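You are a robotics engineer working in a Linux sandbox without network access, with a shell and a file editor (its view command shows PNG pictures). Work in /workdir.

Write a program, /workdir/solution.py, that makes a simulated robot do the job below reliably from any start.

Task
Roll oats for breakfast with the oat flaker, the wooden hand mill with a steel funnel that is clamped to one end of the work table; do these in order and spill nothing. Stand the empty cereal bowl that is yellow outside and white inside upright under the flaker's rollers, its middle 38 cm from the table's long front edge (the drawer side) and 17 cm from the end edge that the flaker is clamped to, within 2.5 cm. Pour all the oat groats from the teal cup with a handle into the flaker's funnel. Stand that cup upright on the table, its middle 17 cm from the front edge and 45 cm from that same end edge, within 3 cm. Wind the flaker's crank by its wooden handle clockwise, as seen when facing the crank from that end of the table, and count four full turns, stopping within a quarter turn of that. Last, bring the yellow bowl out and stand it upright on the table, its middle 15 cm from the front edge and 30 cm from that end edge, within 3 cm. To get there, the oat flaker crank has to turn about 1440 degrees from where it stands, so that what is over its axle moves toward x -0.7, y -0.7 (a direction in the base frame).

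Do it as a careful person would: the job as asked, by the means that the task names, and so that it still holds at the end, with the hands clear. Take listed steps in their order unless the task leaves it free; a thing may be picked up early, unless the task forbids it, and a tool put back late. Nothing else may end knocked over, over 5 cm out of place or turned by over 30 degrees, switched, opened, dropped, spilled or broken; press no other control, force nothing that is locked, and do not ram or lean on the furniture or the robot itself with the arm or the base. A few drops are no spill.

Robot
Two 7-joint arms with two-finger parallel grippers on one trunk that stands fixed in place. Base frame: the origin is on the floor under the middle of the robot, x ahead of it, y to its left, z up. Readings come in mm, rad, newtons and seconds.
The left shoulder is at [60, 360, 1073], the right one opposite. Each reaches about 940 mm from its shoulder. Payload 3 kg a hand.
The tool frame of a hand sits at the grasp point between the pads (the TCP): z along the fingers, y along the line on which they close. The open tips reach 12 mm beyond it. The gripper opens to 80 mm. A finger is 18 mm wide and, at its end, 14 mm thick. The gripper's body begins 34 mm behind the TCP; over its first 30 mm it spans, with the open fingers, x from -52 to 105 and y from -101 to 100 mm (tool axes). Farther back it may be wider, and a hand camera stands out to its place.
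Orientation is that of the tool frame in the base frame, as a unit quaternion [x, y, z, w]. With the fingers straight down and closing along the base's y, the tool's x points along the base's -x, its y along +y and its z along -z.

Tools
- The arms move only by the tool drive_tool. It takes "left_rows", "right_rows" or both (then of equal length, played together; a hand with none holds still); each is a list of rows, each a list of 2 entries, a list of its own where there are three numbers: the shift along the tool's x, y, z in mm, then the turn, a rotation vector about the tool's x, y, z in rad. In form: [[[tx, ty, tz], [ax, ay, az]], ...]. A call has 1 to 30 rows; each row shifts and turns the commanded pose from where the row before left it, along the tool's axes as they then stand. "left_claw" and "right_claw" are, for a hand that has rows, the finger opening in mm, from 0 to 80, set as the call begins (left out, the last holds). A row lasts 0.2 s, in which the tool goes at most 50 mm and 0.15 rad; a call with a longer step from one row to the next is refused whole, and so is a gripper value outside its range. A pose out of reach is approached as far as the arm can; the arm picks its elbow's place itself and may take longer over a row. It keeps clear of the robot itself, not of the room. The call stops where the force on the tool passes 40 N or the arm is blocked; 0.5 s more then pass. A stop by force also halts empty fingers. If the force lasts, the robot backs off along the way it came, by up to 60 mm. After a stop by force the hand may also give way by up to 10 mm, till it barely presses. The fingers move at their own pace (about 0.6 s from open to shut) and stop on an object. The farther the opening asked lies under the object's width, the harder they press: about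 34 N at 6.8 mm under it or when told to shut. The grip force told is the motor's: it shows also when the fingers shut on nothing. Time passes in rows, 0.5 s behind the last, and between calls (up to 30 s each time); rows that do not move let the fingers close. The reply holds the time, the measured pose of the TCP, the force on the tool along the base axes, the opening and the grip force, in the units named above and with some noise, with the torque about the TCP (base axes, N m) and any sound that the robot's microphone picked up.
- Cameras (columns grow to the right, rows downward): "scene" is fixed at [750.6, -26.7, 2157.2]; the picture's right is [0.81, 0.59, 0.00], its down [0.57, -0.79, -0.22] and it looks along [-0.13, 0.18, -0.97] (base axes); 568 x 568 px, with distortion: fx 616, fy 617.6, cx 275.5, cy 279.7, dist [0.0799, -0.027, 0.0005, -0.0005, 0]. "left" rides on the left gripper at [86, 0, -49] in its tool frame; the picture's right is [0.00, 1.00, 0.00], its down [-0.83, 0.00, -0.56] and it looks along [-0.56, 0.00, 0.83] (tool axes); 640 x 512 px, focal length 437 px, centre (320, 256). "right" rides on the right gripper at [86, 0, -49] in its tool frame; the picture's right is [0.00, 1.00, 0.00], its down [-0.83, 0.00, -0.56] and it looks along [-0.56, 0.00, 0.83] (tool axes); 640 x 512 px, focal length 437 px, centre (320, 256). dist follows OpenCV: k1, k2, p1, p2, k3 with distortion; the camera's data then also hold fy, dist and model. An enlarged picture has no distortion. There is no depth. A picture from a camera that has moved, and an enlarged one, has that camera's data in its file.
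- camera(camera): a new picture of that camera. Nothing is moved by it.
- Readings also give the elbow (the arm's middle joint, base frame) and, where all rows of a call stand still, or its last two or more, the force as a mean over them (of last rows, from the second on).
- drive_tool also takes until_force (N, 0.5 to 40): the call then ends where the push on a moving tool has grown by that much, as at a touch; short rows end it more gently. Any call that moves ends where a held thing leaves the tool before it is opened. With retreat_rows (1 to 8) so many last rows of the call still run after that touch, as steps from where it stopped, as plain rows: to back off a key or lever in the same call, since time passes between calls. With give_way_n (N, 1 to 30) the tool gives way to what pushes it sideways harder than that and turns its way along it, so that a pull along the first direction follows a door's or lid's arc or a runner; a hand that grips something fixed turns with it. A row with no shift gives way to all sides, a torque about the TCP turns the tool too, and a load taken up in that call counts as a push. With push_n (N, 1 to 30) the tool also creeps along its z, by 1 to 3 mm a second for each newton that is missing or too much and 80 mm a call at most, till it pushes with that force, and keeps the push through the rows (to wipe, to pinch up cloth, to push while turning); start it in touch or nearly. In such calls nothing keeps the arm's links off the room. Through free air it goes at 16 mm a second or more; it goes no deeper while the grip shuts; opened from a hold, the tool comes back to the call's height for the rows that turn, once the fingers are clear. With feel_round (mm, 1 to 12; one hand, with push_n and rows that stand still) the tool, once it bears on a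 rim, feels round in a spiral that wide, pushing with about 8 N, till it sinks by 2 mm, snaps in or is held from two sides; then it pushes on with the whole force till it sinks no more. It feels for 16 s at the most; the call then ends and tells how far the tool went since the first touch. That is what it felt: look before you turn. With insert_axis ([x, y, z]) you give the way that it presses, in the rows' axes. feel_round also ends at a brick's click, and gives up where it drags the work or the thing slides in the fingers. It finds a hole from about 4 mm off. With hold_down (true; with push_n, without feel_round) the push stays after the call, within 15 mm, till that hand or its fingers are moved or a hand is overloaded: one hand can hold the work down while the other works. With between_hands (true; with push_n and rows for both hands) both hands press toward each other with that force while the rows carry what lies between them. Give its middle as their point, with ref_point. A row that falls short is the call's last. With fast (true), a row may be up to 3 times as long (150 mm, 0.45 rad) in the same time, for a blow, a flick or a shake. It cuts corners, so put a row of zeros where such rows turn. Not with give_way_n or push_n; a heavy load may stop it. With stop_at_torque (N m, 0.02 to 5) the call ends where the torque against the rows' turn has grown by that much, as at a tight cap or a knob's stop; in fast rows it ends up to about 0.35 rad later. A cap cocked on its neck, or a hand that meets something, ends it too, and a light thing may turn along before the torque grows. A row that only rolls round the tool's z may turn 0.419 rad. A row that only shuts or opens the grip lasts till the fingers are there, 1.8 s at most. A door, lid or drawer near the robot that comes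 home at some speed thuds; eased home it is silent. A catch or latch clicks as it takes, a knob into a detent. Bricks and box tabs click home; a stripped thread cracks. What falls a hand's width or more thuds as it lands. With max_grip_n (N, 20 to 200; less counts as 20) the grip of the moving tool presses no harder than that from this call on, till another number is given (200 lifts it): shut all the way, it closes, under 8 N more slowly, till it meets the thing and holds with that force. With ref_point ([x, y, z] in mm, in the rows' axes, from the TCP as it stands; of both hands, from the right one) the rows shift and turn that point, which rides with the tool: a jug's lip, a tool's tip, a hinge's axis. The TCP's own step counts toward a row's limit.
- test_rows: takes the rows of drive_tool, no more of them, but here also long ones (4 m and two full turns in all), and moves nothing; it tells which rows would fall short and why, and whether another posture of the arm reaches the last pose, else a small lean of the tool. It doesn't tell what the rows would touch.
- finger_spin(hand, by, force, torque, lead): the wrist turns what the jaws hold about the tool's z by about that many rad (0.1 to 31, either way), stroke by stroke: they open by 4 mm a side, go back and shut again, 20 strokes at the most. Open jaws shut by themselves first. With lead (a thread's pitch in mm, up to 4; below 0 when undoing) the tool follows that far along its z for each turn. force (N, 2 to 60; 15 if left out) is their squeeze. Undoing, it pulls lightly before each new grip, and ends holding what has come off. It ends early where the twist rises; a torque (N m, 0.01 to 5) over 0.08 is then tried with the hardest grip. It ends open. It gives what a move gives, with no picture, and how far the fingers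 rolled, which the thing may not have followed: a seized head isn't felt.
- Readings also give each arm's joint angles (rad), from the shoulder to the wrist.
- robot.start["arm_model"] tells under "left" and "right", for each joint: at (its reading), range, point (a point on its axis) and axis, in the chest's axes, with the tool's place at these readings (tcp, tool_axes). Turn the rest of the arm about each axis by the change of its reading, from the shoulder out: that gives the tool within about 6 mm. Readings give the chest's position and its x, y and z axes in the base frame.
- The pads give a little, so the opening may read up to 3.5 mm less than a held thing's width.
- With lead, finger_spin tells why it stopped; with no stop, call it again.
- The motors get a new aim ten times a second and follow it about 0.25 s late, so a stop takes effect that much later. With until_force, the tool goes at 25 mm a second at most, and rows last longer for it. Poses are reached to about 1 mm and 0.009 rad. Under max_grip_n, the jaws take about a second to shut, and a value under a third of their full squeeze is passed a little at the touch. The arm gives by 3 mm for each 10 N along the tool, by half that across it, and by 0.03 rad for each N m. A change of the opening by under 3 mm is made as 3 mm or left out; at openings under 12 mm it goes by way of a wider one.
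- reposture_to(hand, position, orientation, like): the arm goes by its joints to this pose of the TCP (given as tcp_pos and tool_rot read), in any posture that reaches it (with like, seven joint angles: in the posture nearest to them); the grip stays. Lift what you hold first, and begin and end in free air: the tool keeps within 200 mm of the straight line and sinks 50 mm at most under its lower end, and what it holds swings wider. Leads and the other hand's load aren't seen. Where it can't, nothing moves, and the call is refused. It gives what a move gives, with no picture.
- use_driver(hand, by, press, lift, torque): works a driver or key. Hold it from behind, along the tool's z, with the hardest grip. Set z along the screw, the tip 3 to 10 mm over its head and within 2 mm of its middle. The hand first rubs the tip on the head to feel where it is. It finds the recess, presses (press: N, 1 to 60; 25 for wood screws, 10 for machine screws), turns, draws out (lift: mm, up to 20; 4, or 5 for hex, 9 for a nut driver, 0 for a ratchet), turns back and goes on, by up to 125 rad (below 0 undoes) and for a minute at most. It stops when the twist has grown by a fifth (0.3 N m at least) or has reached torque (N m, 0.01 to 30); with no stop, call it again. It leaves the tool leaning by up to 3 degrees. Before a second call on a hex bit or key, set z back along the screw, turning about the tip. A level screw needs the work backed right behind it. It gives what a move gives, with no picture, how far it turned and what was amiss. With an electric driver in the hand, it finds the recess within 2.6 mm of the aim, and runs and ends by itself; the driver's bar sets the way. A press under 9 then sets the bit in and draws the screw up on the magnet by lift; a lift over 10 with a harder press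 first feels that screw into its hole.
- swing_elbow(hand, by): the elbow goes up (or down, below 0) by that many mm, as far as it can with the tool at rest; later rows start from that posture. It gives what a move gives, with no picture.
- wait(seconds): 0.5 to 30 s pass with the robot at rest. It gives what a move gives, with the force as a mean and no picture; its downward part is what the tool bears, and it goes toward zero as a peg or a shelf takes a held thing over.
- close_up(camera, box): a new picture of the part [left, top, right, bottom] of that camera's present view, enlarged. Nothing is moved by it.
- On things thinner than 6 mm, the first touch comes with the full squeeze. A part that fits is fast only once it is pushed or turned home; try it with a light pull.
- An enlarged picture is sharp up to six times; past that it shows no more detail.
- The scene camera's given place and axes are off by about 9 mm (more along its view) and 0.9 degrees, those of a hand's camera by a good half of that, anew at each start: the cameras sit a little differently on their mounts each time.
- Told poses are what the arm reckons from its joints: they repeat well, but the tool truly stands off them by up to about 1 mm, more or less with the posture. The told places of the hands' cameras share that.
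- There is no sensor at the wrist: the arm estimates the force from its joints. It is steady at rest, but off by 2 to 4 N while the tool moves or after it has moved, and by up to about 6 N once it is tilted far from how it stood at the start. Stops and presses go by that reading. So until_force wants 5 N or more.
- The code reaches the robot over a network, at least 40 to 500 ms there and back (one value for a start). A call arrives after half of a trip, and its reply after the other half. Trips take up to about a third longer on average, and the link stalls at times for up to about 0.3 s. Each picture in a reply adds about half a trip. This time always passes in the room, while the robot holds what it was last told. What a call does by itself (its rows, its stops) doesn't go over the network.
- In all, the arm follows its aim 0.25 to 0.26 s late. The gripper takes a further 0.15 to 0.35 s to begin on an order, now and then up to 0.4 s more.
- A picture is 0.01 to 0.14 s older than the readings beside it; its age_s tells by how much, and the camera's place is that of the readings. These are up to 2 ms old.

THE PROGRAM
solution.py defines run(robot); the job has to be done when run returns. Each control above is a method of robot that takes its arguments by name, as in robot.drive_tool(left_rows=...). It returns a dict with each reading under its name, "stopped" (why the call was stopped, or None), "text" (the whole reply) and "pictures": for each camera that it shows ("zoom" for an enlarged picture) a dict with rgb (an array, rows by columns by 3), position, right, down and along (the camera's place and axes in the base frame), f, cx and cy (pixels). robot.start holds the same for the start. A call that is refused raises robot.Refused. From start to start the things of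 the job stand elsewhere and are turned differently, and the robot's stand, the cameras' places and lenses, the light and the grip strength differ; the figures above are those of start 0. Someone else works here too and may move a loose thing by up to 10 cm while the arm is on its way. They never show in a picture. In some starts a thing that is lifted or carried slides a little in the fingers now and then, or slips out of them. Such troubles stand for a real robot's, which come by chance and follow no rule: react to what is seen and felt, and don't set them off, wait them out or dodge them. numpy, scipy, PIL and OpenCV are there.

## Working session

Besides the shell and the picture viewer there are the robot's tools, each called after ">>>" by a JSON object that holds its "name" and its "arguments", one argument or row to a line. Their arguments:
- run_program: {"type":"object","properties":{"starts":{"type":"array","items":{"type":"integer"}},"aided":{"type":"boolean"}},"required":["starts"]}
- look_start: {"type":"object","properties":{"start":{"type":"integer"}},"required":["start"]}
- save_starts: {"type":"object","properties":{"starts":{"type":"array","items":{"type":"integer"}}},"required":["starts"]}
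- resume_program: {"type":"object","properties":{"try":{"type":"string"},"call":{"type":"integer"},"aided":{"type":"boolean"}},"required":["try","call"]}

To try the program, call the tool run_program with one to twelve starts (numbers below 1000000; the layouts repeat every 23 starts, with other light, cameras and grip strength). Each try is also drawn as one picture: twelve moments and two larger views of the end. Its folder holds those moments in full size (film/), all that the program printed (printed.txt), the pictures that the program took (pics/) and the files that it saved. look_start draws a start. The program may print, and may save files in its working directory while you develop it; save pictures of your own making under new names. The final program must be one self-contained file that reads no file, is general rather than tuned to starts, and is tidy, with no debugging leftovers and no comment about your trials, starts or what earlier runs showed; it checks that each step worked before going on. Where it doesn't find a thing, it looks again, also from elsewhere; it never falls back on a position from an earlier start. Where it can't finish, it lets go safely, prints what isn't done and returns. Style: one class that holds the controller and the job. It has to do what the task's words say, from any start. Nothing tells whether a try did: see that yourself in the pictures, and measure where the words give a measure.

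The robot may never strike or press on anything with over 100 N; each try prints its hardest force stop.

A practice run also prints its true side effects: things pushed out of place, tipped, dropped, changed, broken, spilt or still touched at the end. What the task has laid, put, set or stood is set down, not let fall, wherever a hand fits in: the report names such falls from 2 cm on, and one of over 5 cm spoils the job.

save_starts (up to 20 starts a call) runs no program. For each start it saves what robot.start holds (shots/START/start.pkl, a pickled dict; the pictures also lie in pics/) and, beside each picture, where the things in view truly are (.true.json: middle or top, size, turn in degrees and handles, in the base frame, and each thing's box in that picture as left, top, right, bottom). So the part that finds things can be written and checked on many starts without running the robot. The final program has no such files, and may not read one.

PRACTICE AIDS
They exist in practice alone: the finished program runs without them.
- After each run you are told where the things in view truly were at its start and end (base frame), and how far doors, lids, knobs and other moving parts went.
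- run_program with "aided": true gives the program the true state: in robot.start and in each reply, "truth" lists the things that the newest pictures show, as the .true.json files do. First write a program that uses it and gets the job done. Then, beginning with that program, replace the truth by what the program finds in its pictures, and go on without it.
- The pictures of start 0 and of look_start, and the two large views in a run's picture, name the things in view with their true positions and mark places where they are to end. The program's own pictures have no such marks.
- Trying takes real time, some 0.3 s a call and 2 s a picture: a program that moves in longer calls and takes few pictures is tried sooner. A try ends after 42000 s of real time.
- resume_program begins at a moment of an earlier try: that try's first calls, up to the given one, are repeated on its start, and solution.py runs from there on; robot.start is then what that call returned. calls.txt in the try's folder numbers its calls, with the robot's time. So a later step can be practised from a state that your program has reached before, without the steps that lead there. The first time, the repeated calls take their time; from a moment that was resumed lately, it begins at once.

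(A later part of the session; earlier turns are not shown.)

```bash
cd /workdir; cat dev/p5_job.py dev/p9_log.py; cat dev/rl.py dev/brief.py dev/sub.py
```

```text
    # ---- Looking about ----

    def look_at(self, hand, target, distance, slopes, headings=range(0, 360, 45)):
        """Point a hand's camera at a target from where the arm does so with ease. Returns a list
        with the view, or an empty one."""
        options = []
        for slope, ahead, roll in product(slopes, headings, range(0, 360, 60)):
            along = np.cos(slope * DEG) * level(ahead * DEG) - np.sin(slope * DEG) * UP
            eye = aim(target - along * distance, along, level((ahead - 90) * DEG)) @ turn(UP, roll * DEG)
            options.append(dict(pose=eye @ inv(CAMERA)))
        for plan in self.plans_from(hand, options)[:4]:
            if self.travel(hand, plan["first"]):
                return [self.view(hand)]
        return []

    def glances(self, target):
        """Views of the table round a target: one more, from another place, whenever it is asked for."""
        self.rest()
        yield self.view("scene")
        for offset, hand in product((0 * U, 200 * U, 150 * V, -150 * V), HANDS):
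            self.rest(HANDS[1 - HANDS.index(hand)])
            yield from self.look_at(hand, target + offset, 560, (60, 75, 90))

    def look_at_crank(self):
        """A view of the crank from the table's end, as a list with the view or an empty one."""
        for hand in HANDS[::-1]:
            views = self.look_at(hand, self.flaker + HUB_FACE, 220, (0, 12, 24), (-20, 0, 20))
            if views:
                return views
        return []

    def survey(self):
        """Find the flaker and the table's edges, and with them the errors of the cameras' places."""
        pictures = self.robot.start["pictures"]
        views = []
        for hand in HANDS:
            wide = self.view(hand, pictures[hand])
            self.set_fingers(hand, 40)
            self.find_pads([wide, self.view(hand)])
            views.append(self.view(hand))
        for view in chain([self.view("scene", pictures["scene"])], self.glances(self.flaker)):
            guess = self.table
            for score, place in self.find_funnel(view, self.flaker, 480):
                self.table = guess @ shift(place - self.flaker)
                if score > 0.4 and self.survey_from_near(views):
                    return
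                self.table, self.flaker = guess, FLAKER_SEAT.copy()
        raise RuntimeError("the flaker is not to be seen")

    def survey_from_near(self, views):
        """Look at what may be the flaker and at the table's corner. Returns whether all fits."""
        self.rest("right")
        above = self.look_at("left", self.flaker + UP * FUNNEL_TOP, 320, (66, 78, 90))
        found = self.find_funnel(above[0], self.flaker, 80) if above else []
        if not found or found[0][0] < 0.5:
            return False
        self.table = self.table @ shift(found[0][1] - self.flaker)
        self.rest("left")
        views = views + above + [self.view("scene")]
        self.aim_by_funnel(views[-1])
        views += self.look_at("right", np.array([180, 140, 0]), 560, (60, 75, 90))
        self.rest("right")
        self.find_heading(views)
        self.adjust(views)
        views += self.look_at_crank()
        return min(self.adjust(views).values()) > 0.4

    def locate(self):
        """Find where the bowl and the cup stand now."""
        missing = list(RADIUS)
        for view in self.glances(WORK_MIDDLE):
            missing = [kind for kind in missing if not self.sight(view, kind, shift(WORK_MIDDLE), 400)]
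            if not missing:
                return self.rest()
        raise RuntimeError(f"the {missing[0]} is not to be seen standing on the table")

    def sight(self, view, kind, near, reach, least=0.6):
        """Note where a view shows a thing, and return whether it does. A hand's camera sees more
        exactly than the scene's, which counts only where it shows that the thing has moved."""
        pose, score = self.search([view], kind, near, reach, least)
        if score < 0.55:
            return False
        if view["name"] == "scene":
            before, self.from_afar[kind] = self.from_afar.get(kind), pose
            if before is not None and (apart(pose, before) < 7 or apart(pose, self.things[kind]) < 12):
                return True
        self.things[kind] = self.handle_heading([view], pose) if kind == "cup" else pose
        return True

    # ---- Handling the bowl and the cup ----

    def grasp(self, hand, kind):
        """Shut the fingers. Returns whether they hold something as wide as the thing."""
        self.set_fingers(hand, 0)
        return self.holds(hand, kind)

    def holds(self, hand, kind):
        return abs(self.width(hand) - WIDTH[kind]) < (7 if kind == "cup" else 5)

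    def withdraw(self, hand, kind):
        """Open the fingers and draw the hand back along them."""
        self.set_fingers(hand, OPENING[kind])
        self.held = None
        self.command[hand] = self.read_pose(hand)
        self.move(hand, [self.commanded(hand) @ shift(-STANDOFF * UP)], step=18)

    def pick(self, plan, kind):
        """Take a thing as planned, looking on the way whether it is still there, and lift it."""
        hand, planned = plan["hand"], self.things[kind]
        self.set_fingers(hand, OPENING[kind])
        if not self.travel(hand, plan["first"]):
            return False
        for reach, least, back in ((130, 0.6, 45), (30, 0.35, 0)):
            there = self.sight(self.view(hand), kind, self.things[kind], reach, least=least)
            moved = inv(planned) @ self.things[kind]
            if not there or norm(moved[:3, 3]) > 18 or abs(heading(moved[:, 0])) > 20 * DEG:
                self.move(hand, [plan["approach"][0] @ shift(-STANDOFF * UP)])
                return False
            grasp = self.things[kind] @ inv(plan["grip"])
            way = [grasp @ shift(-45 * UP), grasp @ shift(-back * UP)]
            if not self.move(hand, way, step=15, **({} if back else dict(until_force=10))):
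                self.withdraw(hand, kind)
                return False
        if self.grasp(hand, kind):
            self.held = hand, kind, inv(self.pose(hand)) @ self.things[kind]
            self.move(hand, [shift(UP * CARRY_HEIGHT) @ self.commanded(hand)], step=10)
            if self.holds(hand, kind):
                return True
        self.withdraw(hand, kind)
        return False

    def check_grip(self):
        """See how the held thing sits in the fingers. Returns the plan that begins so, in a list
        that is empty if the thing is gone."""
        hand, kind, grip = self.held
        if not self.holds(hand, kind):
            return []
        return self.plans_here(hand, grip=self.held[2])

    def set_down(self, spots):
        """Carry the held thing to the best of the spots, or else to a free one, stand it there
        by touch and let go. Returns whether it stands."""
        hand, kind, _ = self.held
        for _ in range(3):
            here = self.check_grip()
            if not here:
                self.withdraw(hand, kind)
                return False
            plans = self.plan_carry(here, kind, spots) or self.plan_carry(here, kind, self.free_spots(kind))
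            if plans and self.move(hand, plans[0]["carry"][:-1], step=22, swing=0.08) and self.check_grip():
                return self.lower(plans[0]["spot"])
        raise RuntimeError(f"there is no way to set the {kind} down")

    def lower(self, spot):
        """Lower the held thing upright onto a spot till the table bears it, and let go."""
        hand, kind, grip = self.held
        standing = spot @ inv(grip)
        self.move(hand, [shift(UP * 22) @ standing], step=10)
        for force in (6, 9):
            self.move(hand, [shift(-UP * 10) @ standing], step=3, until_force=force)
            if (self.pose(hand) @ grip)[2, 3] < 4 or not self.holds(hand, kind):
                break
        self.things[kind] = upright(self.pose(hand) @ grip)
        self.withdraw(hand, kind)
        return self.sight(self.view(hand), kind, self.things[kind], 40)

    def transfer(self, kind, spots):
        """Move a thing to one of the spots. Returns whether either hand has a way to try it."""
        plan = self.best_plan(lambda hand: self.plan_carry(self.plan_pick(hand, kind), kind, spots))
        if plan and self.pick(plan, kind):
            self.set_down(spots)
        return plan is not None

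    def off_place(self, kind, place):
        return norm(apply(self.things[kind], CUP_MIDDLE * (kind == "cup")) - place)

    def stand(self, kind, place):
        """See to it that a thing stands at a place. What is in the way is moved aside, and what
        no hand can bring there at once goes by way of a free spot."""
        other = "cup" if kind == "bowl" else "bowl"
        for attempt in range(ATTEMPTS + 1):
            self.locate()
            if self.off_place(kind, place) < (10 if attempt < 2 else 16):
                return
            if attempt < ATTEMPTS and not self.transfer(kind, spots_at(kind, place)):
                here = self.things[kind][:3, 3]
                near = min(self.off_place(other, here), self.off_place(other, place)) < 170
                if not (near and self.transfer(other, self.free_spots(other, shun=[(here, 170), (place, 170)]))
                        or self.transfer(kind, self.free_spots(kind, shun=[(here, 50)]))):
                    break
        raise RuntimeError(f"the {kind} could not be brought to its place")

    # ---- Pouring ----

    def pour(self):
        """Empty the cup into the funnel and stand it down again. If it cannot well be poured
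        from where it stands, it is first stood where it can."""
        ends = spots_at("cup", CUP_PLACE) + self.free_spots("cup", cost=1.5)
        moves = 0
        for _ in range(ATTEMPTS):
            self.stand("bowl", BOWL_UNDER_ROLLERS)
            plan = self.best_plan(lambda hand: self.plan_carry(
                self.plan_tip(self.plan_raise(self.plan_pick(hand, "cup", True))), "cup", ends))
            if plan is None or (plan["cost"] > EASY + 1 and not moves):
                moves += 1
                if self.transfer("cup", self.pouring_spots()) or plan is None and self.transfer(
                        "cup", self.free_spots("cup", shun=[(self.things["cup"][:3, 3], 50)])):
                    continue
            if plan is None:
                break
            if self.pick(plan, "cup"):
                emptied = self.tip_out(ends)
                self.set_down(ends if emptied else self.pouring_spots())
                if emptied:
                    return
        raise RuntimeError("the cup could not be emptied into the funnel")

    def tip_out(self, ends):
        """Raise the held cup over the funnel, tip it and right it. Returns whether it is empty."""
        hand = self.held[0]
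        plans = self.plan_carry(self.plan_tip(self.plan_raise(self.check_grip())), "cup", ends)
        if not plans or not self.move(hand, plans[0]["raise"], step=22, swing=0.08):
            return False
        for _ in range(3):
            plans = self.plan_tip(self.check_grip())
            plan = next((plan for plan in plans if self.follows(hand, plan["tip"])), None)
            if plan is None:
                return False

            def tilted(start, end):
                return [self.pouring_pose(*plan["lip"], tilt) @ inv(plan["grip"])
                        for tilt in np.linspace(start, end, int(abs(end - start) / (5 * DEG)) + 2)]

            if not (self.move(hand, tilted(0, 70 * DEG), step=12) and
                    self.move(hand, tilted(70 * DEG, POUR_TILT), swing=0.03)):
                self.move(hand, [plan["upright"]], step=12, swing=0.08)
                return False
            self.state.update(self.robot.wait(seconds=2))
            self.move(hand, tilted(POUR_TILT, 80 * DEG))
            empty = self.holds(hand, "cup") and self.groats_in(self.view(hand), self.pose(hand) @ plan["grip"]) < 0.08
            self.move(hand, tilted(80 * DEG, 0) + [plan["upright"]])
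            if empty:
                return True
        return False

    # ---- Winding ----

    def see_crank(self):
        """Look how the crank stands, counting whole turns as they are known."""
        for _ in range(2):
            self.rest()
            for view in self.look_at_crank():
                angle, score = self.find_crank(view)
                if score > 0.5:
                    self.crank_angle = angle
                    return
        raise RuntimeError("the crank is not to be seen")

    def wind(self):
        """Wind the crank by its turns, taking the handle anew for each stroke."""
        self.stand("cup", CUP_PLACE)
        self.stand("bowl", BOWL_UNDER_ROLLERS)
        self.see_crank()
        goal = self.crank_angle + CRANK_TURNS * 2 * np.pi
        for _ in range(ATTEMPTS):
            self.rest()
            plan = self.best_plan(lambda hand: self.plan_crank(hand, goal))
            if plan is None:
                break
            self.set_fingers(plan["hand"], OPENING["crank"])
            if self.travel(plan["hand"], plan["first"]):
                while self.crank_angle < goal - 10 * DEG and self.stroke(plan["hand"], plan["hold"], goal):
                    pass
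                self.withdraw(plan["hand"], "crank")
            self.see_crank()
            if self.crank_angle > goal - 25 * DEG:
                return
        raise RuntimeError("the crank could not be wound all the way")

    def stroke(self, hand, hold, goal):
        """Take the handle, wind it on by one stroke and let go. Returns whether all went well."""
        left = goal - self.crank_angle
        way = self.crank_stroke(self.crank_angle, self.crank_angle + left / max(round(left / STROKE), 1), *hold)
        if not (self.move(hand, way[:1], step=15, swing=0.14, give=7) and self.grasp(hand, "crank")):
            return False
        wound = self.move(hand, way[1:], swing=0.14, give=9) and self.holds(hand, "crank")
        _, aside, up = apply(self.pose(hand), 4 * UP) - self.flaker - CRANK_CENTRE
        self.crank_angle += wrap(np.arctan2(aside, -up) - self.crank_angle)
        self.set_fingers(hand, OPENING["crank"])
        return wound

    # ---- The job ----

    def bring_out(self):
        """Stand the bowl at its last place, and see that the cup still stands at its own."""
        for kind, place in (("cup", CUP_PLACE), ("bowl", BOWL_PLACE)) * 2:
            self.stand(kind, place)

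    def let_go(self):
        """Stand down what is still held, straight below if that is on the table, and draw back."""
        if self.held:
            hand, kind, grip = self.held
            thing = self.pose(hand) @ grip
            plans = self.plan_carry(self.plans_here(hand, grip=grip), kind, self.free_spots(kind))
            if plans and self.move(hand, plans[0]["carry"][:-1], step=22, swing=0.08):
                self.lower(plans[0]["spot"])
            elif min(thing[:2, 3]) > 30 and thing[2, 3] < 120:
                self.lower(upright(thing))
        if not self.held:
            self.rest()

    def run(self):
        steps = [("finding the table and the flaker", self.survey),
                 ("standing the bowl under the rollers", lambda: self.stand("bowl", BOWL_UNDER_ROLLERS)),
                 ("pouring the groats into the funnel", self.pour),
                 ("standing the cup at its place", lambda: self.stand("cup", CUP_PLACE)),
                 ("winding the crank", self.wind),
                 ("bringing the bowl out", self.bring_out)]
        for index, (_, step) in enumerate(steps):
            try:
                step()
            except (RuntimeError, self.robot.Refused) as trouble:
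                print(f"Stopped: {trouble}. Not done: {'; '.join(name for name, _ in steps[index:])}.")
                self.let_go()
                return
        print("Done: the oats are rolled, and the cup and the bowl stand at their places.")


def run(robot):
    OatRoller(robot).run()


# ======== dev logging ========
import pickle, sys, time, copy, traceback
np.set_printoptions(suppress=True, precision=1, linewidth=250)
LOG = []
def dprint(*a): LOG.append(' '.join(map(str, a)))
class Proxy:
    def __init__(s, robot):
        s.r = robot; s.start = robot.start; s.Refused = robot.Refused; s.n = 0; s.truth = {}; s.fresh = set(); s.take(robot.start); s.log = []
        s.T = None
        if 'work table' in s.truth:
            s.T = shift(s.truth['work table']['top']) @ turn(UP, -45 * DEG) @ shift([-950, -400, 0])
    def take(s, rep):
        if rep.get('truth') and rep.get('pictures'):
            s.fresh = set()
            for t in rep['truth']: s.truth[t['name']] = t; s.fresh.add(t['name'])
    def __getattr__(s, name):
        f = getattr(s.r, name)
        def call(**k):
            s.n += 1
            try: rep = f(**k)
            except s.Refused as e:
                dprint(f'   #{s.n} {name} REFUSED {e}'); raise
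            s.take(rep)
            s.log.append((s.n, name, k, {a: b for a, b in rep.items() if a not in ('pictures', 'text')}))
            extra = [l for l in rep['text'].split('\n') if not l.startswith(('left', 'right', 'chest', 'time'))] if name in ('drive_tool', 'reposture_to', 'wait') else []
            if extra: dprint(f"   #{s.n} t{rep.get('time_s')} {name}", ' | '.join(extra)[:230])
            return rep
        return call
def pose_s(P):
    return '(%.1f,%.1f,%.1f h%.0f t%.1f)' % (*P[:3, 3], heading(P[:, 0]) / DEG, np.arccos(min(P[2, 2], 1)) / DEG)
class Dev(OatRoller):
    snaps = []; depth = 0
    def tru(s, kind, P):
        R = s.robot; name = {'bowl': 'cereal bowl', 'cup': 'groat scoop'}[kind]
        if R.T is None or name not in R.truth: return ''
        t = R.truth[name]; c = apply(inv(R.T), np.array(t['centre'], float))
        mine = apply(inv(R.T) @ s.table @ P, np.array([23.5, 0, 35]) if kind == 'cup' else np.array([0, 0, 29.8]))
        return f" TRUE{'' if name in R.fresh else '(old)'} {c} h{wrap((t['yaw'] + 225) * DEG) / DEG:.0f} t{t['tilt']} ERR {mine - c}"
    def say(s, *a):
        dprint(f"#{s.robot.n} t{s.state['time_s']:.0f}", *a)
    def view(s, name, picture=None):
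        given = picture is not None
        picture = picture or s.robot.camera(camera=name)['pictures'][name]
        v = super().view(name, picture)
        d = {k: copy.deepcopy(x) for k, x in s.__dict__.items() if k in ('table', 'flaker', 'mounts', 'things', 'held', 'crank_angle', 'command')}
        d['state'] = {k: x for k, x in s.state.items() if k not in ('pictures', 'text', 'arm_model', 'truth')}
        s.snaps.append(dict(given=given, n=s.robot.n, name=name, by=[sys._getframe(i).f_code.co_name for i in range(1, 5)], self=d, truth=dict(s.robot.truth), fresh=set(s.robot.fresh),
                            picture={k: x for k, x in picture.items() if k != 'rgb'}))
        return v
    def adjust(s, views):
        r = super().adjust(views); out = ''
        if s.robot.T is not None:
            E = inv(s.robot.T) @ s.table; out = f'TABLE ERR {E[:3, 3]} {heading(E[:, 0]) / DEG:.2f} FLAKER ERR {apply(E, s.flaker) - FLAKER_SEAT}'
        s.say('adjust', len(views), {k: round(float(x), 2) for k, x in r.items()}, s.table[:3, 3], '%.2f' % (heading(s.table[:, 0]) / DEG), s.flaker, out); return r
    def find_funnel(s, *a):
        r = super().find_funnel(*a); s.say('funnel', a[0]['name'], [(round(float(q), 2), p[:2].tolist()) for q, p in r]); return r
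    def search(s, views, kind, *a):
        P, q = super().search(views, kind, *a); s.q = q; s.P = P; return P, q
    def sight(s, view, kind, *a, **k):
        r = super().sight(view, kind, *a, **k)
        P = s.P if kind == 'bowl' or not r else shift(s.P[:3, 3]) @ turn(UP, heading(s.things[kind][:, 0]))
        s.say('sight', view['name'], kind, r, '%.2f' % s.q, pose_s(P), s.tru(kind, P)); return r
    def check_grip(s):
        hand, kind, old = s.held; s.view(hand); s.view('scene'); r = super().check_grip(); P = s.pose(hand) @ s.held[2]
        s.say('held', kind, bool(r), 'w%.1f' % s.width(hand), pose_s(s.pose(hand) @ old), '->', pose_s(P), s.tru(kind, P)); return r
    def groats_in(s, *a):
        r = super().groats_in(*a); s.say('groats %.3f' % r); return r
    def find_crank(s, v):
        a, q = super().find_crank(v); s.say('crank seen', v['name'], '%.1f %.2f' % (a / DEG, q), s.robot.truth.get('oat flaker crank', {}).get('now')); return a, q
    def best_plan(s, planner):
        t = time.time(); p = super().best_plan(planner)
        s.say('plan', sys._getframe(1).f_code.co_name, p and (p['hand'], round(float(p['cost']), 2), pose_s(p['spot']) if 'spot' in p else np.array(p['hold']) / DEG), '%.0fs' % (time.time() - t)); return p
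    def travel(s, hand, goal):
        r = super().travel(hand, goal); e = np.abs(s.joints(hand) - goal).max()
        if not r or e > 0.2: s.say('TRAVEL', hand, r, '%.2f' % e, sys._getframe(1).f_code.co_name)
        return r
    def move(s, hand, way, **k):
        r = super().move(hand, way, **k); by = sys._getframe(1).f_code.co_name
        if not r: s.say('move short' if by == 'lower' else 'MOVE SHORT', by, hand, (s.pose(hand) - way[-1])[:3, 3], s.state[hand + '_wrist_force'], 'w', s.width(hand))
        if by == 'stroke' and len(way) > 1: s.last = f"off {(s.pose(hand) - way[-1])[:3, 3]} F {apply(turn(UP, 45 * DEG), np.array(s.state[hand + '_wrist_force']))} w {s.width(hand)}"
        return r
    def grasp(s, hand, kind):
        r = super().grasp(hand, kind); s.gw = s.width(hand)
        if kind != 'crank' or not r: s.say('grasp', hand, kind, r, s.width(hand), s.state[hand + '_grasp_force'], s.state[hand + '_wrist_force'])
        return r
    def stroke(s, *a):
        s.last = ''; r = super().stroke(*a); s.say('stroke', r, '%.1f' % (s.crank_angle / DEG), getattr(s, 'gw', 0), s.last); return r
    def tip_out(s, *a):
        r = super().tip_out(*a); s.say('tip_out', r); return r
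    def follows(s, *a):
        r = super().follows(*a)
        if not r: s.say('NOT FOLLOWED')
        return r
def run(robot):
    t = time.time(); R = Proxy(robot); o = Dev(R)
    try: o.run()
    except Exception: print(traceback.format_exc())
    o.say('end', '%.0fs real' % (time.time() - t))
    open('dev.txt', 'w').write('\n'.join(LOG) + '\n')
    pickle.dump(dict(snaps=o.snaps, log=R.log, T=R.T, start={k: x for k, x in robot.start.items() if k != 'pictures'}), open('log.pkl', 'wb'))
import sys,json,pickle,glob,copy,time,os; sys.path.insert(0,'/workdir/dev')
import numpy as np
from PIL import Image
exec(''.join(open(f'/workdir/dev/{n}.py').read()+'\n' for n in('p0_head','p2_class','p3_move','p4_see','p5_job')))
np.set_printoptions(suppress=True,precision=1,linewidth=220)
class Rb: Refused=Exception
class Run:
    def __init__(s,d):
        s.d=d=d if '/' in d else '/workdir/runs/'+d
        L=pickle.load(open(d+'/log.pkl','rb')); s.__dict__.update(L)
        s.files=sorted(f for f in glob.glob(d+'/pics/*.png') if '/000_' not in f); k=0
        for i,sn in enumerate(s.snaps):
            if sn.get('given',i in(0,3,6)): sn['file']=f"{d}/pics/000_{sn['name']}.png"
            else:
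                sn['file']=s.files[k] if k<len(s.files) else None; k+=1
    def obj(s,i):
        r=Rb(); r.start=s.start; o=OatRoller(r); o.__dict__.update(copy.deepcopy(s.snaps[i]['self'])); return o
    def view(s,i,o):
        sn=s.snaps[i]; keep=o.state; o.state=sn['self']['state']
        rgb=np.array(Image.open(sn['file']).convert('RGB')); v=o.view(sn['name'],dict(sn['picture'],rgb=rgb)); v['rgb']=rgb; o.state=keep; return v
    def true(s,i,o,kind):
        t=s.snaps[i]['truth'][{'bowl':'cereal bowl','cup':'groat scoop'}[kind]]
        P=shift(t['centre'])@turn(UP,(t['yaw']+180)*DEG)@shift([-23.5,0,-35] if kind=='cup' else [0,0,-29.8])
        return inv(o.table)@P
def draw(o,v,sets,sc=2):
    im=cv2.resize(v['rgb'],None,fx=sc,fy=sc,interpolation=cv2.INTER_CUBIC)
    for pts,c in sets:
        for x,y in o.pixels(v,np.array(pts,float)): cv2.circle(im,(int((x+.5)*sc),int((y+.5)*sc)),max(1,sc//2+0),c,-1)
    return im
def sheet(ims,cols,out='/tmp/m.png',w=None):
    h=max(i.shape[0] for i in ims); W=max(i.shape[1] for i in ims)
    S=np.zeros((h*((len(ims)+cols-1)//cols),W*cols,3),np.uint8)
    for k,i in enumerate(ims): S[k//cols*h:k//cols*h+i.shape[0],k%cols*W:k%cols*W+i.shape[1]]=i
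    im=Image.fromarray(S)
    if w: im=im.resize((w,int(w*im.height/im.width)),Image.LANCZOS)
    im.save(out)
ring=level(np.arange(72)*5*DEG)
import sys,re,glob,numpy as np
# anomalies of runs
for d in sorted(glob.glob('/workdir/runs/'+sys.argv[1]+'_*'),key=lambda d:int(d.split('start')[-1])):
    L=open(d+'/dev.txt').read().split('\n'); print('==',d.split('/')[-1],L[-2]); mx={}
    for l in L:
        m=re.search(r'TRUE(\(old\))? \[(.*?)\] h(\S+) t(\S+) ERR \[(.*?)\]',l)
        if m:
            e=np.array(m[5].split(),float); tilt=float(m[4]); w=l.split()
            key=w[2]+' '+(w[3] if w[2]=='held' else 'scene' if w[3]=='scene' else 'hand')
            if not m[1]: mx[key]=max(mx.get(key,0),round(float(np.linalg.norm(e)),1))
            if ' False ' in l or (not m[1] and np.linalg.norm(e)>(14 if 'scene' in key else 7)) or tilt>7: print('  ',l[:170])
        elif re.search('False|REFUSED|TRAVEL|SHORT|NOT|stops so|None|left the|fell|thud|sound|heard|Stopped',l) or ('groats' in l and not l.endswith('0.000')): print('  ',l[:210])
    print('   max',mx, 'plans',[' '.join(l.split()[3:6]).replace("'",'').replace('(','').replace(',','') for l in L if ' plan ' in l])
def sub(p,a,b):
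    p='/workdir/dev/'+p+'.py'; s=open(p).read(); assert s.count(a)==1,(p,a,s.count(a)); open(p,'w').write(s.replace(a,b))
def between(p,a,b,new):
    p='/workdir/dev/'+p+'.py'; s=open(p).read(); i=s.index(a); j=s.index(b,i) if b else len(s); open(p,'w').write(s[:i]+new+s[j:])
```

```bash
cd /workdir; grep -v '^   #' runs/012_start15/dev.txt | cut -c1-200; echo; grep -v '^   #' runs/012_start18/dev.txt | cut -c1-200; echo;  grep -v '^   #' runs/012_start22/dev.txt | cut -c1-200 | grep -n -i 'held\|grasp'
```

```text
#6 t4 funnel scene [(0.75, [44.0, 220.0]), (0.29, [120.0, 464.0]), (0.19, [64.0, -20.0])]
#10 t10 funnel left [(0.79, [102.0, 402.0])]
#13 t13 funnel scene [(0.83, [56.0, 400.0])]
#16 t16 adjust 5 {'table': 0.88, 'flaker': 0.88, 'hand': 0.97} [ 162.6 -121.6  900.1] -44.79 [ 79.2 399.7   0. ] TABLE ERR [ 1.2 -0.9  0.1] 0.21 FLAKER ERR [-1.1 -0.9  0.1]
#18 t19 adjust 6 {'table': 0.9, 'flaker': 0.84, 'hand': 0.98} [ 162.8 -120.8  899.4] -44.91 [ 79.3 400.    0. ] TABLE ERR [ 0.8 -0.2 -0.6] 0.09 FLAKER ERR [-0.5 -0.1 -0.6]
#20 t22 sight scene bowl True 0.87 (80.5,169.0,0.0 h0 t0.0)  TRUE [ 78.8 168.1  30. ] h-104 t0 ERR [ 2.2  0.8 -0.8]
#20 t22 sight scene cup True 0.98 (307.0,274.5,0.0 h90 t0.0)  TRUE [307.2 296.1  35. ] h90 t0 ERR [ 0.1  2.2 -0.6]
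#20 t22 plan transfer ('right', 1.54, '(170.0,380.0,0.0 h-90 t0.0)') 2s
#23 t28 sight right bowl True 0.97 (80.0,167.5,0.0 h0 t0.0)  TRUE [ 78.8 168.1  30. ] h-104 t0 ERR [ 1.7 -0.7 -0.8]
#25 t30 sight right bowl True 0.92 (79.5,167.5,0.0 h0 t0.0)  TRUE [ 78.8 168.1  30. ] h-104 t0 ERR [ 1.2 -0.7 -0.8]
#27 t34 grasp right bowl True 3.4 44.6 [-2.6, 0.5, 4.5]
#30 t35 held bowl True w3.1 (81.5,166.8,32.3 h-0 t0.9) -> (81.5,166.8,32.3 h-0 t0.9)  TRUE [ 83.1 169.5  61. ] h-108 t3 ERR [-1.4 -2.6  0.5]
#33 t40 held bowl True w2.9 (170.2,379.3,34.8 h-90 t0.5) -> (170.2,379.3,34.8 h-90 t0.5)  TRUE [173.6 378.8  63. ] h162 t3 ERR [-2.9  0.6  1. ]
#35 t44 move short lower right [ 0.3 -0.1 11.7] [-0.9, -1.3, -1.6] w 2.9
#38 t48 sight right bowl True 1.00 (172.3,379.1,0.0 h-90 t0.0)  TRUE [172.9 379.5  30. ] h162 t0 ERR [-0.4 -0.4 -0.8]
#41 t52 sight scene bowl True 0.74 (174.0,380.0,0.0 h0 t0.0)  TRUE [172.9 379.5  30. ] h162 t0 ERR [ 1.3  0.6 -0.8]
#41 t52 sight scene cup True 0.98 (307.5,275.0,0.0 h90 t0.0)  TRUE [307.2 296.1  35. ] h90 t0 ERR [ 0.6  2.7 -0.6]
#42 t52 sight scene bowl True 0.73 (174.0,380.0,0.0 h0 t0.0)  TRUE [172.9 379.5  30. ] h162 t0 ERR [ 1.3  0.6 -0.8]
#42 t52 sight scene cup True 0.98 (307.5,275.0,0.0 h90 t0.0)  TRUE [307.2 296.1  35. ] h90 t0 ERR [ 0.6  2.7 -0.6]
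#42 t52 plan pour ('left', 5.25, '(445.0,161.3,0.0 h60 t0.0)') 8s
#42 t52 plan transfer ('right', 2.61, '(300.0,195.0,0.0 h30 t0.0)') 6s
#45 t78 sight right cup True 1.00 (305.0,271.5,0.0 h90 t0.0)  TRUE [307.2 296.1  35. ] h90 t0 ERR [-1.9 -0.8 -0.6]
#47 t79 sight right cup True 0.95 (308.0,273.0,0.0 h94 t0.0)  TRUE [307.2 296.1  35. ] h90 t0 ERR [-0.5  0.7 -0.6]
#49 t84 grasp right cup True 67.1 45.2 [-2.1, -0.1, 0.7]
#52 t85 held cup True w67.1 (308.3,273.3,35.1 h94 t0.1) -> (308.3,273.3,35.1 h94 t0.1)  TRUE [307.2 296.1  70. ] h90 t0 ERR [-0.2  1.  -0.5]
#55 t89 held cup True w67.9 (299.8,195.1,35.3 h30 t0.1) -> (299.8,195.1,35.3 h30 t0.1)  TRUE [314.3 197.1  36. ] h30 t17 ERR [ 6.3 10.1 33.7]
#56 t90 move short lower right [ 1.4  2.4 12.7] [-4.1, -2.2, 27.7] w 67.8
#57 t91 move short lower right [ 1.1  1.2 43.7] [-0.9, 0.3, -1.7] w 67.6
#58 t93 move short lower right [ 0.5  0.7 42.4] [0.1, 1.4, -0.3] w 67.8
#61 t96 sight right cup True 0.93 (282.9,172.2,0.0 h24 t0.0)  TRUE [305.1 182.2  35. ] h23 t0 ERR [-0.3 -0.2 -0.6]
#63 t99 sight scene bowl True 0.73 (174.0,380.0,0.0 h0 t0.0)  TRUE [172.9 379.5  30. ] h162 t0 ERR [ 1.3  0.6 -0.8]
#63 t99 sight scene cup True 0.93 (284.5,173.5,0.0 h24 t0.0)  TRUE [305.1 182.2  35. ] h23 t0 ERR [ 1.3  1.2 -0.6]
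#63 t99 plan pour ('right', 3.86, '(445.0,161.3,0.0 h60 t0.0)') 7s
#67 t111 sight right cup True 0.93 (285.9,173.2,0.0 h20 t0.0)  TRUE [305.1 182.2  35. ] h23 t0 ERR [ 3.3 -0.7 -0.6]
#69 t113 sight right cup True 0.85 (285.4,171.2,0.0 h22 t0.0)  TRUE [305.1 182.2  35. ] h23 t0 ERR [ 2.5 -1.9 -0.6]
#71 t117 grasp right cup True 67.5 45.1 [-3.6, 1.3, 0.5]
#74 t118 held cup True w67.5 (285.6,171.3,34.8 h22 t0.5) -> (285.6,171.3,34.8 h22 t0.5)  TRUE [304.4 180.1  70. ] h24 t0 ERR [ 3.4  0.1 -0.7]
#77 t125 held cup True w67.5 (48.1,367.7,327.6 h82 t0.2) -> (48.1,367.7,327.6 h82 t0.2)  TRUE [ 49.1 387.3 363. ] h83 t0 ERR [ 2.3  3.5 -0.9]
#84 t143 groats 0.000
#85 t148 tip_out True
#87 t148 held cup True w67.5 (48.0,366.5,327.2 h82 t0.1) -> (48.0,366.5,327.2 h82 t0.1)  TRUE [ 49.1 385.9 363. ] h84 t0 ERR [ 2.3  3.9 -1.4]
#90 t154 held cup True w67.5 (444.5,160.4,35.8 h60 t0.3) -> (444.5,160.4,35.8 h60 t0.3)  TRUE [453.6 178.   71. ] h61 t0 ERR [ 3.1  3.1 -0.6]
#92 t158 move short lower right [-0.2 -1.1  9.9] [-5.9, -0.2, 2.0] w 67.5
#95 t162 sight right cup True 1.00 (445.3,159.6,0.0 h58 t0.0)  TRUE [454.3 178.7  35. ] h61 t0 ERR [ 4.   1.4 -0.6]
#99 t167 sight scene bowl True 0.73 (174.0,380.0,0.0 h0 t0.0)  TRUE [172.9 379.5  30. ] h162 t0 ERR [ 1.3  0.6 -0.8]
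#99 t167 sight scene cup True 1.00 (444.5,160.0,0.0 h58 t0.0)  TRUE [454.3 178.7  35. ] h61 t0 ERR [ 3.2  1.8 -0.6]
#100 t167 sight scene bowl True 0.72 (174.0,380.0,0.0 h0 t0.0)  TRUE [172.9 379.5  30. ] h162 t0 ERR [ 1.3  0.6 -0.8]
#100 t167 sight scene cup True 1.00 (444.5,160.0,0.0 h58 t0.0)  TRUE [454.3 178.7  35. ] h61 t0 ERR [ 3.2  1.8 -0.6]
#101 t167 sight scene bowl True 0.73 (174.0,380.0,0.0 h0 t0.0)  TRUE [172.9 379.5  30. ] h162 t0 ERR [ 1.3  0.6 -0.8]
#101 t167 sight scene cup True 1.00 (444.5,160.0,0.0 h58 t0.0)  TRUE [454.3 178.7  35. ] h61 t0 ERR [ 3.2  1.8 -0.6]
#101 t167 plan transfer ('right', 0.61, '(300.0,150.0,0.0 h-90 t0.0)') 1s
#104 t176 sight right bowl True 1.00 (197.3,336.6,0.0 h-90 t0.0)  TRUE [198.3 335.7  30. ] h162 t0 ERR [-0.7  1.  -0.8]
#107 t180 sight scene bowl True 0.85 (214.5,311.0,0.0 h0 t0.0)  TRUE [213.9 310.2  30. ] h162 t0 ERR [ 0.9  0.9 -0.8]
#107 t180 sight scene cup True 1.00 (444.5,160.0,0.0 h58 t0.0)  TRUE [454.3 178.7  35. ] h61 t0 ERR [ 3.2  1.8 -0.6]
#107 t180 plan transfer ('right', 0.25, '(300.0,150.0,0.0 h-30 t0.0)') 2s
#110 t187 sight right bowl True 1.00 (213.5,309.5,0.0 h0 t0.0)  TRUE [213.9 310.2  30. ] h162 t0 ERR [-0.1 -0.6 -0.8]
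#112 t189 sight right bowl True 1.00 (214.0,309.0,0.0 h0 t0.0)  TRUE [213.9 310.2  30. ] h162 t0 ERR [ 0.4 -1.1 -0.8]
#114 t194 grasp right bowl True 2.9 44.4 [-1.3, -0.4, 2.9]
#117 t195 held bowl True w2.9 (214.6,307.3,32.5 h-0 t0.8) -> (214.6,307.3,32.5 h-0 t0.8)  TRUE [217.4 309.5  62. ] h159 t2 ERR [-2.6 -1.6 -0.3]
#120 t198 held bowl True w2.9 (299.7,149.2,34.3 h-30 t0.4) -> (299.7,149.2,34.3 h-30 t0.4)  TRUE [303.  150.4  64. ] h129 t2 ERR [-2.6 -0.8 -0.5]
#122 t202 move short lower right [ 0.3 -0.5 10.7] [-0.8, -1.1, -1.5] w 2.9
#125 t206 sight right bowl True 1.00 (302.9,149.2,0.0 h-30 t0.0)  TRUE [303.7 149.7  30. ] h129 t0 ERR [-0.2 -0.3 -0.8]
#127 t208 sight scene bowl True 0.88 (304.5,150.5,0.0 h0 t0.0)  TRUE [303.7 149.7  30. ] h129 t0 ERR [ 1.4  1.1 -0.8]
#127 t208 sight scene cup True 1.00 (444.5,160.0,0.0 h58 t0.0)  TRUE [454.3 178.7  35. ] h61 t0 ERR [ 3.2  1.8 -0.6]
#128 t208 sight scene bowl True 0.88 (304.5,150.5,0.0 h0 t0.0)  TRUE [303.7 149.7  30. ] h129 t0 ERR [ 1.4  1.1 -0.8]
#128 t208 sight scene cup True 1.00 (444.5,160.0,0.0 h58 t0.0)  TRUE [454.3 178.7  35. ] h61 t0 ERR [ 3.2  1.8 -0.6]
#129 t208 sight scene bowl True 0.88 (304.5,150.5,0.0 h0 t0.0)  TRUE [303.7 149.7  30. ] h129 t0 ERR [ 1.4  1.1 -0.8]
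#129 t208 sight scene cup True 1.00 (444.5,160.0,0.0 h58 t0.0)  TRUE [454.3 178.7  35. ] h61 t0 ERR [ 3.2  1.8 -0.6]
#129 t208 end 687s real

#6 t5 funnel scene [(0.59, [112.0, 484.0]), (0.34, [-232.0, 144.0]), (0.33, [84.0, -40.0])]
#11 t15 funnel left [(0.88, [76.0, 386.0])]
#13 t17 funnel scene [(0.59, [82.0, 416.0])]
#16 t23 adjust 5 {'table': 0.94, 'flaker': 0.98, 'hand': 0.98} [376.2  23.7 899.9] -44.76 [ 79.5 399.5   0. ] TABLE ERR [-0.7  3.3 -0.1] 0.24 FLAKER ERR [-2.9  3.  -0.1]
#18 t26 adjust 6 {'table': 0.92, 'flaker': 0.91, 'hand': 0.98} [376.3  23.4 899.8] -44.68 [ 79.7 399.    0. ] TABLE ERR [-0.4  3.1 -0.2] 0.32 FLAKER ERR [-3.   2.6 -0.2]
#20 t30 sight scene bowl True 0.85 (143.5,104.0,0.0 h0 t0.0)  TRUE [143.2 102.3  30. ] h166 t0 ERR [-0.7  5.6 -0.4]
#20 t30 sight scene cup True 0.85 (439.5,21.0,0.0 h90 t0.0)  TRUE [440.2  42.9  35. ] h90 t0 ERR [-1.4  7.2 -0.2]
#20 t30 plan transfer ('right', 0.74, '(170.0,380.0,0.0 h0 t0.0)') 2s
#24 t40 sight right bowl True 0.94 (143.5,99.5,0.0 h0 t0.0)  TRUE [143.2 102.3  30. ] h166 t0 ERR [-0.7  1.1 -0.4]
#26 t42 sight right bowl True 0.88 (143.5,99.0,0.0 h0 t0.0)  TRUE [143.2 102.3  30. ] h166 t0 ERR [-0.7  0.6 -0.4]
#28 t48 grasp right bowl True 2.9 26.2 [0.3, -1.6, 2.1]
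#31 t50 held bowl True w2.9 (142.2,96.6,31.7 h0 t1.1) -> (142.2,96.6,31.7 h0 t1.1)  TRUE [139.7 101.6  61. ] h170 t3 ERR [ 1.6 -0.5  0.3]
#34 t55 held bowl True w2.9 (169.4,379.6,35.4 h0 t0.1) -> (169.4,379.6,35.4 h0 t0.1)  TRUE [165.1 383.   65. ] h169 t2 ERR [ 1.6  0.6 -0. ]
#36 t60 move short lower right [-0.4 -0.4 10.6] [-0.4, -1.4, -3.8] w 2.9
#39 t64 sight right bowl True 0.95 (168.7,380.0,0.0 h-0 t0.0)  TRUE [166.5 383.   30. ] h169 t0 ERR [-0.4  1.  -0.4]
#42 t69 sight scene bowl True 0.76 (167.5,384.0,0.0 h0 t0.0)  TRUE [166.5 383.   30. ] h169 t0 ERR [-1.6  5.  -0.4]
#42 t69 sight scene cup True 0.85 (439.5,21.0,0.0 h90 t0.0)  TRUE [440.2  42.9  35. ] h90 t0 ERR [-1.4  7.2 -0.2]
#43 t69 sight scene bowl True 0.76 (167.5,384.0,0.0 h0 t0.0)  TRUE [166.5 383.   30. ] h169 t0 ERR [-1.6  5.  -0.4]
#43 t69 sight scene cup True 0.84 (439.0,21.0,0.0 h90 t0.0)  TRUE [440.2  42.9  35. ] h90 t0 ERR [-1.9  7.2 -0.2]
#43 t69 plan pour ('right', 8.0, '(448.3,160.2,0.0 h80 t0.0)') 2s
#43 t69 plan transfer ('right', 5.7, '(300.0,195.0,0.0 h60 t0.0)') 3s
#48 t93 sight right cup True 0.76 (439.5,18.0,0.0 h92 t0.0)  TRUE [440.2  42.9  35. ] h90 t0 ERR [-2.2  4.2 -0.2]
#50 t96 sight right cup True 0.98 (440.0,18.0,0.0 h90 t0.0)  TRUE [440.2  42.9  35. ] h90 t0 ERR [-0.9  4.2 -0.2]
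#52 t101 grasp right cup True 66.2 26.4 [1.3, -1.3, 0.5]
#55 t103 held cup True w66.2 (439.5,18.1,35.4 h90 t0.1) -> (439.5,18.1,35.4 h90 t0.1)  TRUE [438.8  42.9  70. ] h90 t0 ERR [0.1 4.3 0.2]
#58 t107 held cup True w66.2 (300.7,195.2,35.4 h60 t0.3) -> (300.7,195.2,35.4 h60 t0.3)  TRUE [308.7 216.9  71. ] h60 t0 ERR [ 1.8  3.6 -0.7]
#60 t112 move short lower right [ 0.7  0.3 10.1] [-0.2, -0.5, 0.8] w 66.2
#63 t116 sight right cup True 0.75 (301.9,194.4,0.0 h64 t0.0)  TRUE [308.7 216.9  35. ] h60 t0 ERR [ 1.8  3.6 -0.2]
#66 t121 sight scene bowl True 0.77 (167.5,384.0,0.0 h0 t0.0)  TRUE [166.5 383.   30. ] h169 t0 ERR [-1.6  5.  -0.4]
#66 t121 sight scene cup True 0.75 (297.5,198.0,0.0 h64 t0.0)  TRUE [308.7 216.9  35. ] h60 t0 ERR [-2.6  7.2 -0.2]
#66 t121 plan pour ('left', 3.78, '(440.6,166.6,0.0 h20 t0.0)') 6s
#71 t136 sight left cup True 0.84 (298.4,195.4,0.0 h62 t0.0)  TRUE [308.7 216.9  35. ] h60 t0 ERR [-1.   4.2 -0.2]
#73 t138 sight left cup True 0.99 (297.9,196.4,0.0 h60 t0.0)  TRUE [308.7 216.9  35. ] h60 t0 ERR [-0.8  4.8 -0.2]
#75 t144 grasp left cup True 70.6 26.0 [0.5, -1.8, -0.5]
#78 t145 held cup True w70.6 (297.9,196.9,34.3 h60 t0.1) -> (297.9,196.9,34.3 h60 t0.1)  TRUE [307.2 218.3  70. ] h59 t1 ERR [ 0.6  3.9 -0.9]
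#81 t153 held cup True w70.6 (70.5,355.0,327.8 h60 t0.1) -> (70.5,355.0,327.8 h60 t0.1)  TRUE [ 78.8 374.5 363. ] h59 t1 ERR [ 0.8  4.5 -0.4]
#88 t173 groats 0.000
#89 t178 tip_out True
#91 t178 held cup True w69.1 (70.6,353.6,326.6 h60 t0.2) -> (70.6,353.6,326.6 h60 t0.2)  TRUE [ 79.6 373.8 368. ] h57 t3 ERR [ 0.1  3.8 -6.6]
#94 t186 held cup True w68.0 (440.8,164.7,35.2 h20 t0.1) -> (440.8,164.7,35.2 h20 t0.1)  TRUE [456.4 173.7  79. ] h16 t12 ERR [ 5.   4.8 -9. ]
#99 t196 sight left cup True 1.00 (432.0,159.0,0.0 h94 t0.0)  TRUE [451.5 168.8  35. ] h17 t0 ERR [-22.6  19.2  -0.2]
#103 t203 sight scene bowl True 0.77 (167.5,384.0,0.0 h0 t0.0)  TRUE [166.5 383.   30. ] h169 t0 ERR [-1.6  5.  -0.4]
#103 t203 sight scene cup True 1.00 (430.5,162.5,0.0 h94 t0.0)  TRUE [451.5 168.8  35. ] h17 t0 ERR [-24.1  22.7  -0.2]
#103 t203 plan transfer ('right', 0.27, '(451.7,160.2,0.0 h100 t0.0)') 2s
#107 t213 sight right cup True 1.00 (434.5,96.5,0.0 h8 t0.0)  TRUE [456.4 104.4  35. ] h13 t0 ERR [ 0.3  1.1 -0.2]
#111 t220 sight scene bowl True 0.77 (167.5,384.0,0.0 h0 t0.0)  TRUE [166.5 383.   30. ] h169 t0 ERR [-1.6  5.  -0.4]
#111 t220 sight scene cup True 1.00 (435.5,99.5,0.0 h8 t0.0)  TRUE [456.4 104.4  35. ] h13 t0 ERR [ 1.3  4.  -0.2]
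#111 t220 plan transfer ('right', 0.2, '(440.6,166.6,0.0 h20 t0.0)') 2s
#115 t229 sight right cup True 1.00 (438.0,94.0,0.0 h12 t0.0)  TRUE [456.4 104.4  35. ] h13 t0 ERR [ 3.5  0.2 -0.2]
#117 t231 sight right cup True 1.00 (435.0,93.0,0.0 h14 t0.0)  TRUE [456.4 104.4  35. ] h13 t0 ERR [ 0.4 -0.  -0.2]
#119 t237 grasp right cup True 67.3 26.4 [1.8, -0.9, -1.2]
#122 t238 held cup True w67.3 (435.4,92.5,34.8 h14 t0.1) -> (435.4,92.5,34.8 h14 t0.1)  TRUE [457.1 103.7  70. ] h13 t0 ERR [ 0.1  0.1 -0.4]
#125 t241 held cup True w67.3 (440.6,166.7,34.9 h20 t0.2) -> (440.6,166.7,34.9 h20 t0.2)  TRUE [461.4 180.1  70. ] h19 t0 ERR [-0.2  0.3 -0.2]
#127 t246 move short lower right [-0.7  0.2 10. ] [1.5, -0.4, -0.1] w 67.3
#130 t250 sight right cup True 1.00 (442.6,171.4,0.0 h16 t0.0)  TRUE [460.7 180.8  35. ] h19 t0 ERR [ 3.   2.8 -0.2]
#133 t254 sight scene bowl True 0.77 (167.5,384.0,0.0 h0 t0.0)  TRUE [166.5 383.   30. ] h169 t0 ERR [-1.6  5.  -0.4]
#133 t254 sight scene cup True 1.00 (440.5,173.0,0.0 h16 t0.0)  TRUE [460.7 180.8  35. ] h19 t0 ERR [ 0.9  4.4 -0.2]
#134 t254 sight scene bowl True 0.77 (167.5,384.0,0.0 h0 t0.0)  TRUE [166.5 383.   30. ] h169 t0 ERR [-1.6  5.  -0.4]
#134 t254 sight scene cup True 1.00 (440.5,173.0,0.0 h16 t0.0)  TRUE [460.7 180.8  35. ] h19 t0 ERR [ 0.9  4.4 -0.2]
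#135 t254 sight scene bowl True 0.77 (167.5,384.0,0.0 h0 t0.0)  TRUE [166.5 383.   30. ] h169 t0 ERR [-1.6  5.  -0.4]
#135 t254 sight scene cup True 1.00 (440.5,173.0,0.0 h16 t0.0)  TRUE [460.7 180.8  35. ] h19 t0 ERR [ 0.9  4.4 -0.2]
#135 t254 plan transfer ('right', 0.86, '(300.0,150.0,0.0 h0 t0.0)') 0s
#139 t266 sight right bowl True 0.97 (168.7,380.0,0.0 h-0 t0.0)  TRUE [166.5 383.   30. ] h169 t0 ERR [-0.4  1.  -0.4]
#141 t269 sight right bowl True 0.94 (168.2,380.0,0.0 h-0 t0.0)  TRUE [166.5 383.   30. ] h169 t0 ERR [-0.9  1.  -0.4]
#143 t275 grasp right bowl True 2.9 25.8 [0.4, -0.9, -0.1]
#146 t276 held bowl True w2.9 (167.0,378.4,32.0 h0 t1.1) -> (167.0,378.4,32.0 h0 t1.1)  TRUE [164.4 380.9  62. ] h170 t2 ERR [ 0.   2.1 -0.4]
#149 t281 held bowl True w2.9 (299.1,149.6,34.0 h0 t0.2) -> (299.1,149.6,34.0 h0 t0.2)  TRUE [298.8 151.8  64. ] h170 t1 ERR [-1.1  2.7 -0.4]
#151 t286 move short lower right [-0.9 -0.3  9.2] [-1.7, -1.7, -3.3] w 2.9
#154 t290 sight right bowl True 0.94 (299.3,148.3,0.0 h0 t0.0)  TRUE [298.  152.5  30. ] h170 t0 ERR [-0.1  0.6 -0.4]
#156 t293 sight scene bowl True 0.86 (298.5,154.0,0.0 h0 t0.0)  TRUE [298.  152.5  30. ] h170 t0 ERR [-0.9  6.3 -0.4]
#156 t293 sight scene cup True 1.00 (440.5,173.0,0.0 h16 t0.0)  TRUE [460.7 180.8  35. ] h19 t0 ERR [ 0.9  4.4 -0.2]
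#157 t293 sight scene bowl True 0.86 (298.5,154.0,0.0 h0 t0.0)  TRUE [298.  152.5  30. ] h170 t0 ERR [-0.9  6.3 -0.4]
#157 t293 sight scene cup True 1.00 (440.5,173.0,0.0 h16 t0.0)  TRUE [460.7 180.8  35. ] h19 t0 ERR [ 0.9  4.4 -0.2]
#158 t293 sight scene bowl True 0.86 (298.5,154.0,0.0 h0 t0.0)  TRUE [298.  152.5  30. ] h170 t0 ERR [-0.9  6.3 -0.4]
#158 t293 sight scene cup True 1.00 (440.5,173.0,0.0 h16 t0.0)  TRUE [460.7 180.8  35. ] h19 t0 ERR [ 0.9  4.4 -0.2]
#158 t293 end 857s real

11:#27 t36 grasp right bowl True 3.0 38.2 [4.2, 2.5, 5.7]
12:#30 t38 held bowl True w3.0 (237.5,154.6,31.2 h0 t1.3) -> (237.5,154.6,31.2 h0 t1.3)  TRUE [234.4 153.9  61. ] h101 t4 ERR [ 3.5  2.6 -0.6]
13:#33 t42 held bowl True w3.0 (169.9,379.6,35.1 h-60 t0.1) -> (169.9,379.6,35.1 h-60 t0.1)  TRUE [165.8 382.3  65. ] h40 t3 ERR [ 4.6 -1.5 -0.8]
24:#51 t84 grasp right cup True 66.3 37.7 [0.5, -3.1, 3.4]
25:#54 t86 held cup True w66.3 (289.0,286.9,35.3 h88 t0.1) -> (289.0,286.9,35.3 h88 t0.1)  TRUE [289.6 310.9  70. ] h88 t0 ERR [ 0.7  1.  -0.3]
26:#57 t88 held cup True w66.3 (299.4,194.5,34.9 h90 t0.2) -> (299.4,194.5,34.9 h90 t0.2)  TRUE [299.5 219.   70. ] h90 t0 ERR [ 0.5  0.6 -0.7]
34:#74 t119 grasp right cup True 67.7 38.5 [2.0, -2.2, 1.2]
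35:#77 t121 held cup True w67.3 (295.8,195.5,34.9 h90 t0.2) -> (295.8,195.5,34.9 h90 t0.2)  TRUE [297.3 218.3  71. ] h90 t1 ERR [-0.8  2.3 -1.8]
36:#80 t127 held cup True w67.3 (114.2,369.0,328.2 h105 t0.1) -> (114.2,369.0,328.2 h105 t0.1)  TRUE [109.3 390.8 364. ] h105 t1 ERR [-0.8  2.  -1.4]
39:#90 t151 held cup True w67.3 (115.1,367.3,328.2 h105 t0.2) -> (115.1,367.3,328.2 h105 t0.2)  TRUE [110.7 389.4 364. ] h105 t1 ERR [-1.2  1.8 -1.4]
40:#93 t157 held cup True w67.3 (451.0,158.1,36.0 h100 t0.2) -> (451.0,158.1,36.0 h100 t0.2)  TRUE [448.7 181.5  72. ] h100 t1 ERR [-0.9  1.7 -1.7]
52:#111 t185 grasp right bowl True 3.0 37.8 [2.8, 1.5, 4.3]
53:#114 t186 held bowl True w3.0 (167.2,378.3,30.7 h-60 t1.1) -> (167.2,378.3,30.7 h-60 t1.1)  TRUE [164.4 379.5  62. ] h45 t3 ERR [ 2.9  0.6 -2.1]
54:#117 t190 held bowl True w2.6 (299.0,149.6,34.1 h-60 t0.3) -> (299.0,149.6,34.1 h-60 t0.3)  TRUE [294.5 156.   51. ] h46 t2 ERR [ 5.4 -4.7 12.2]
```

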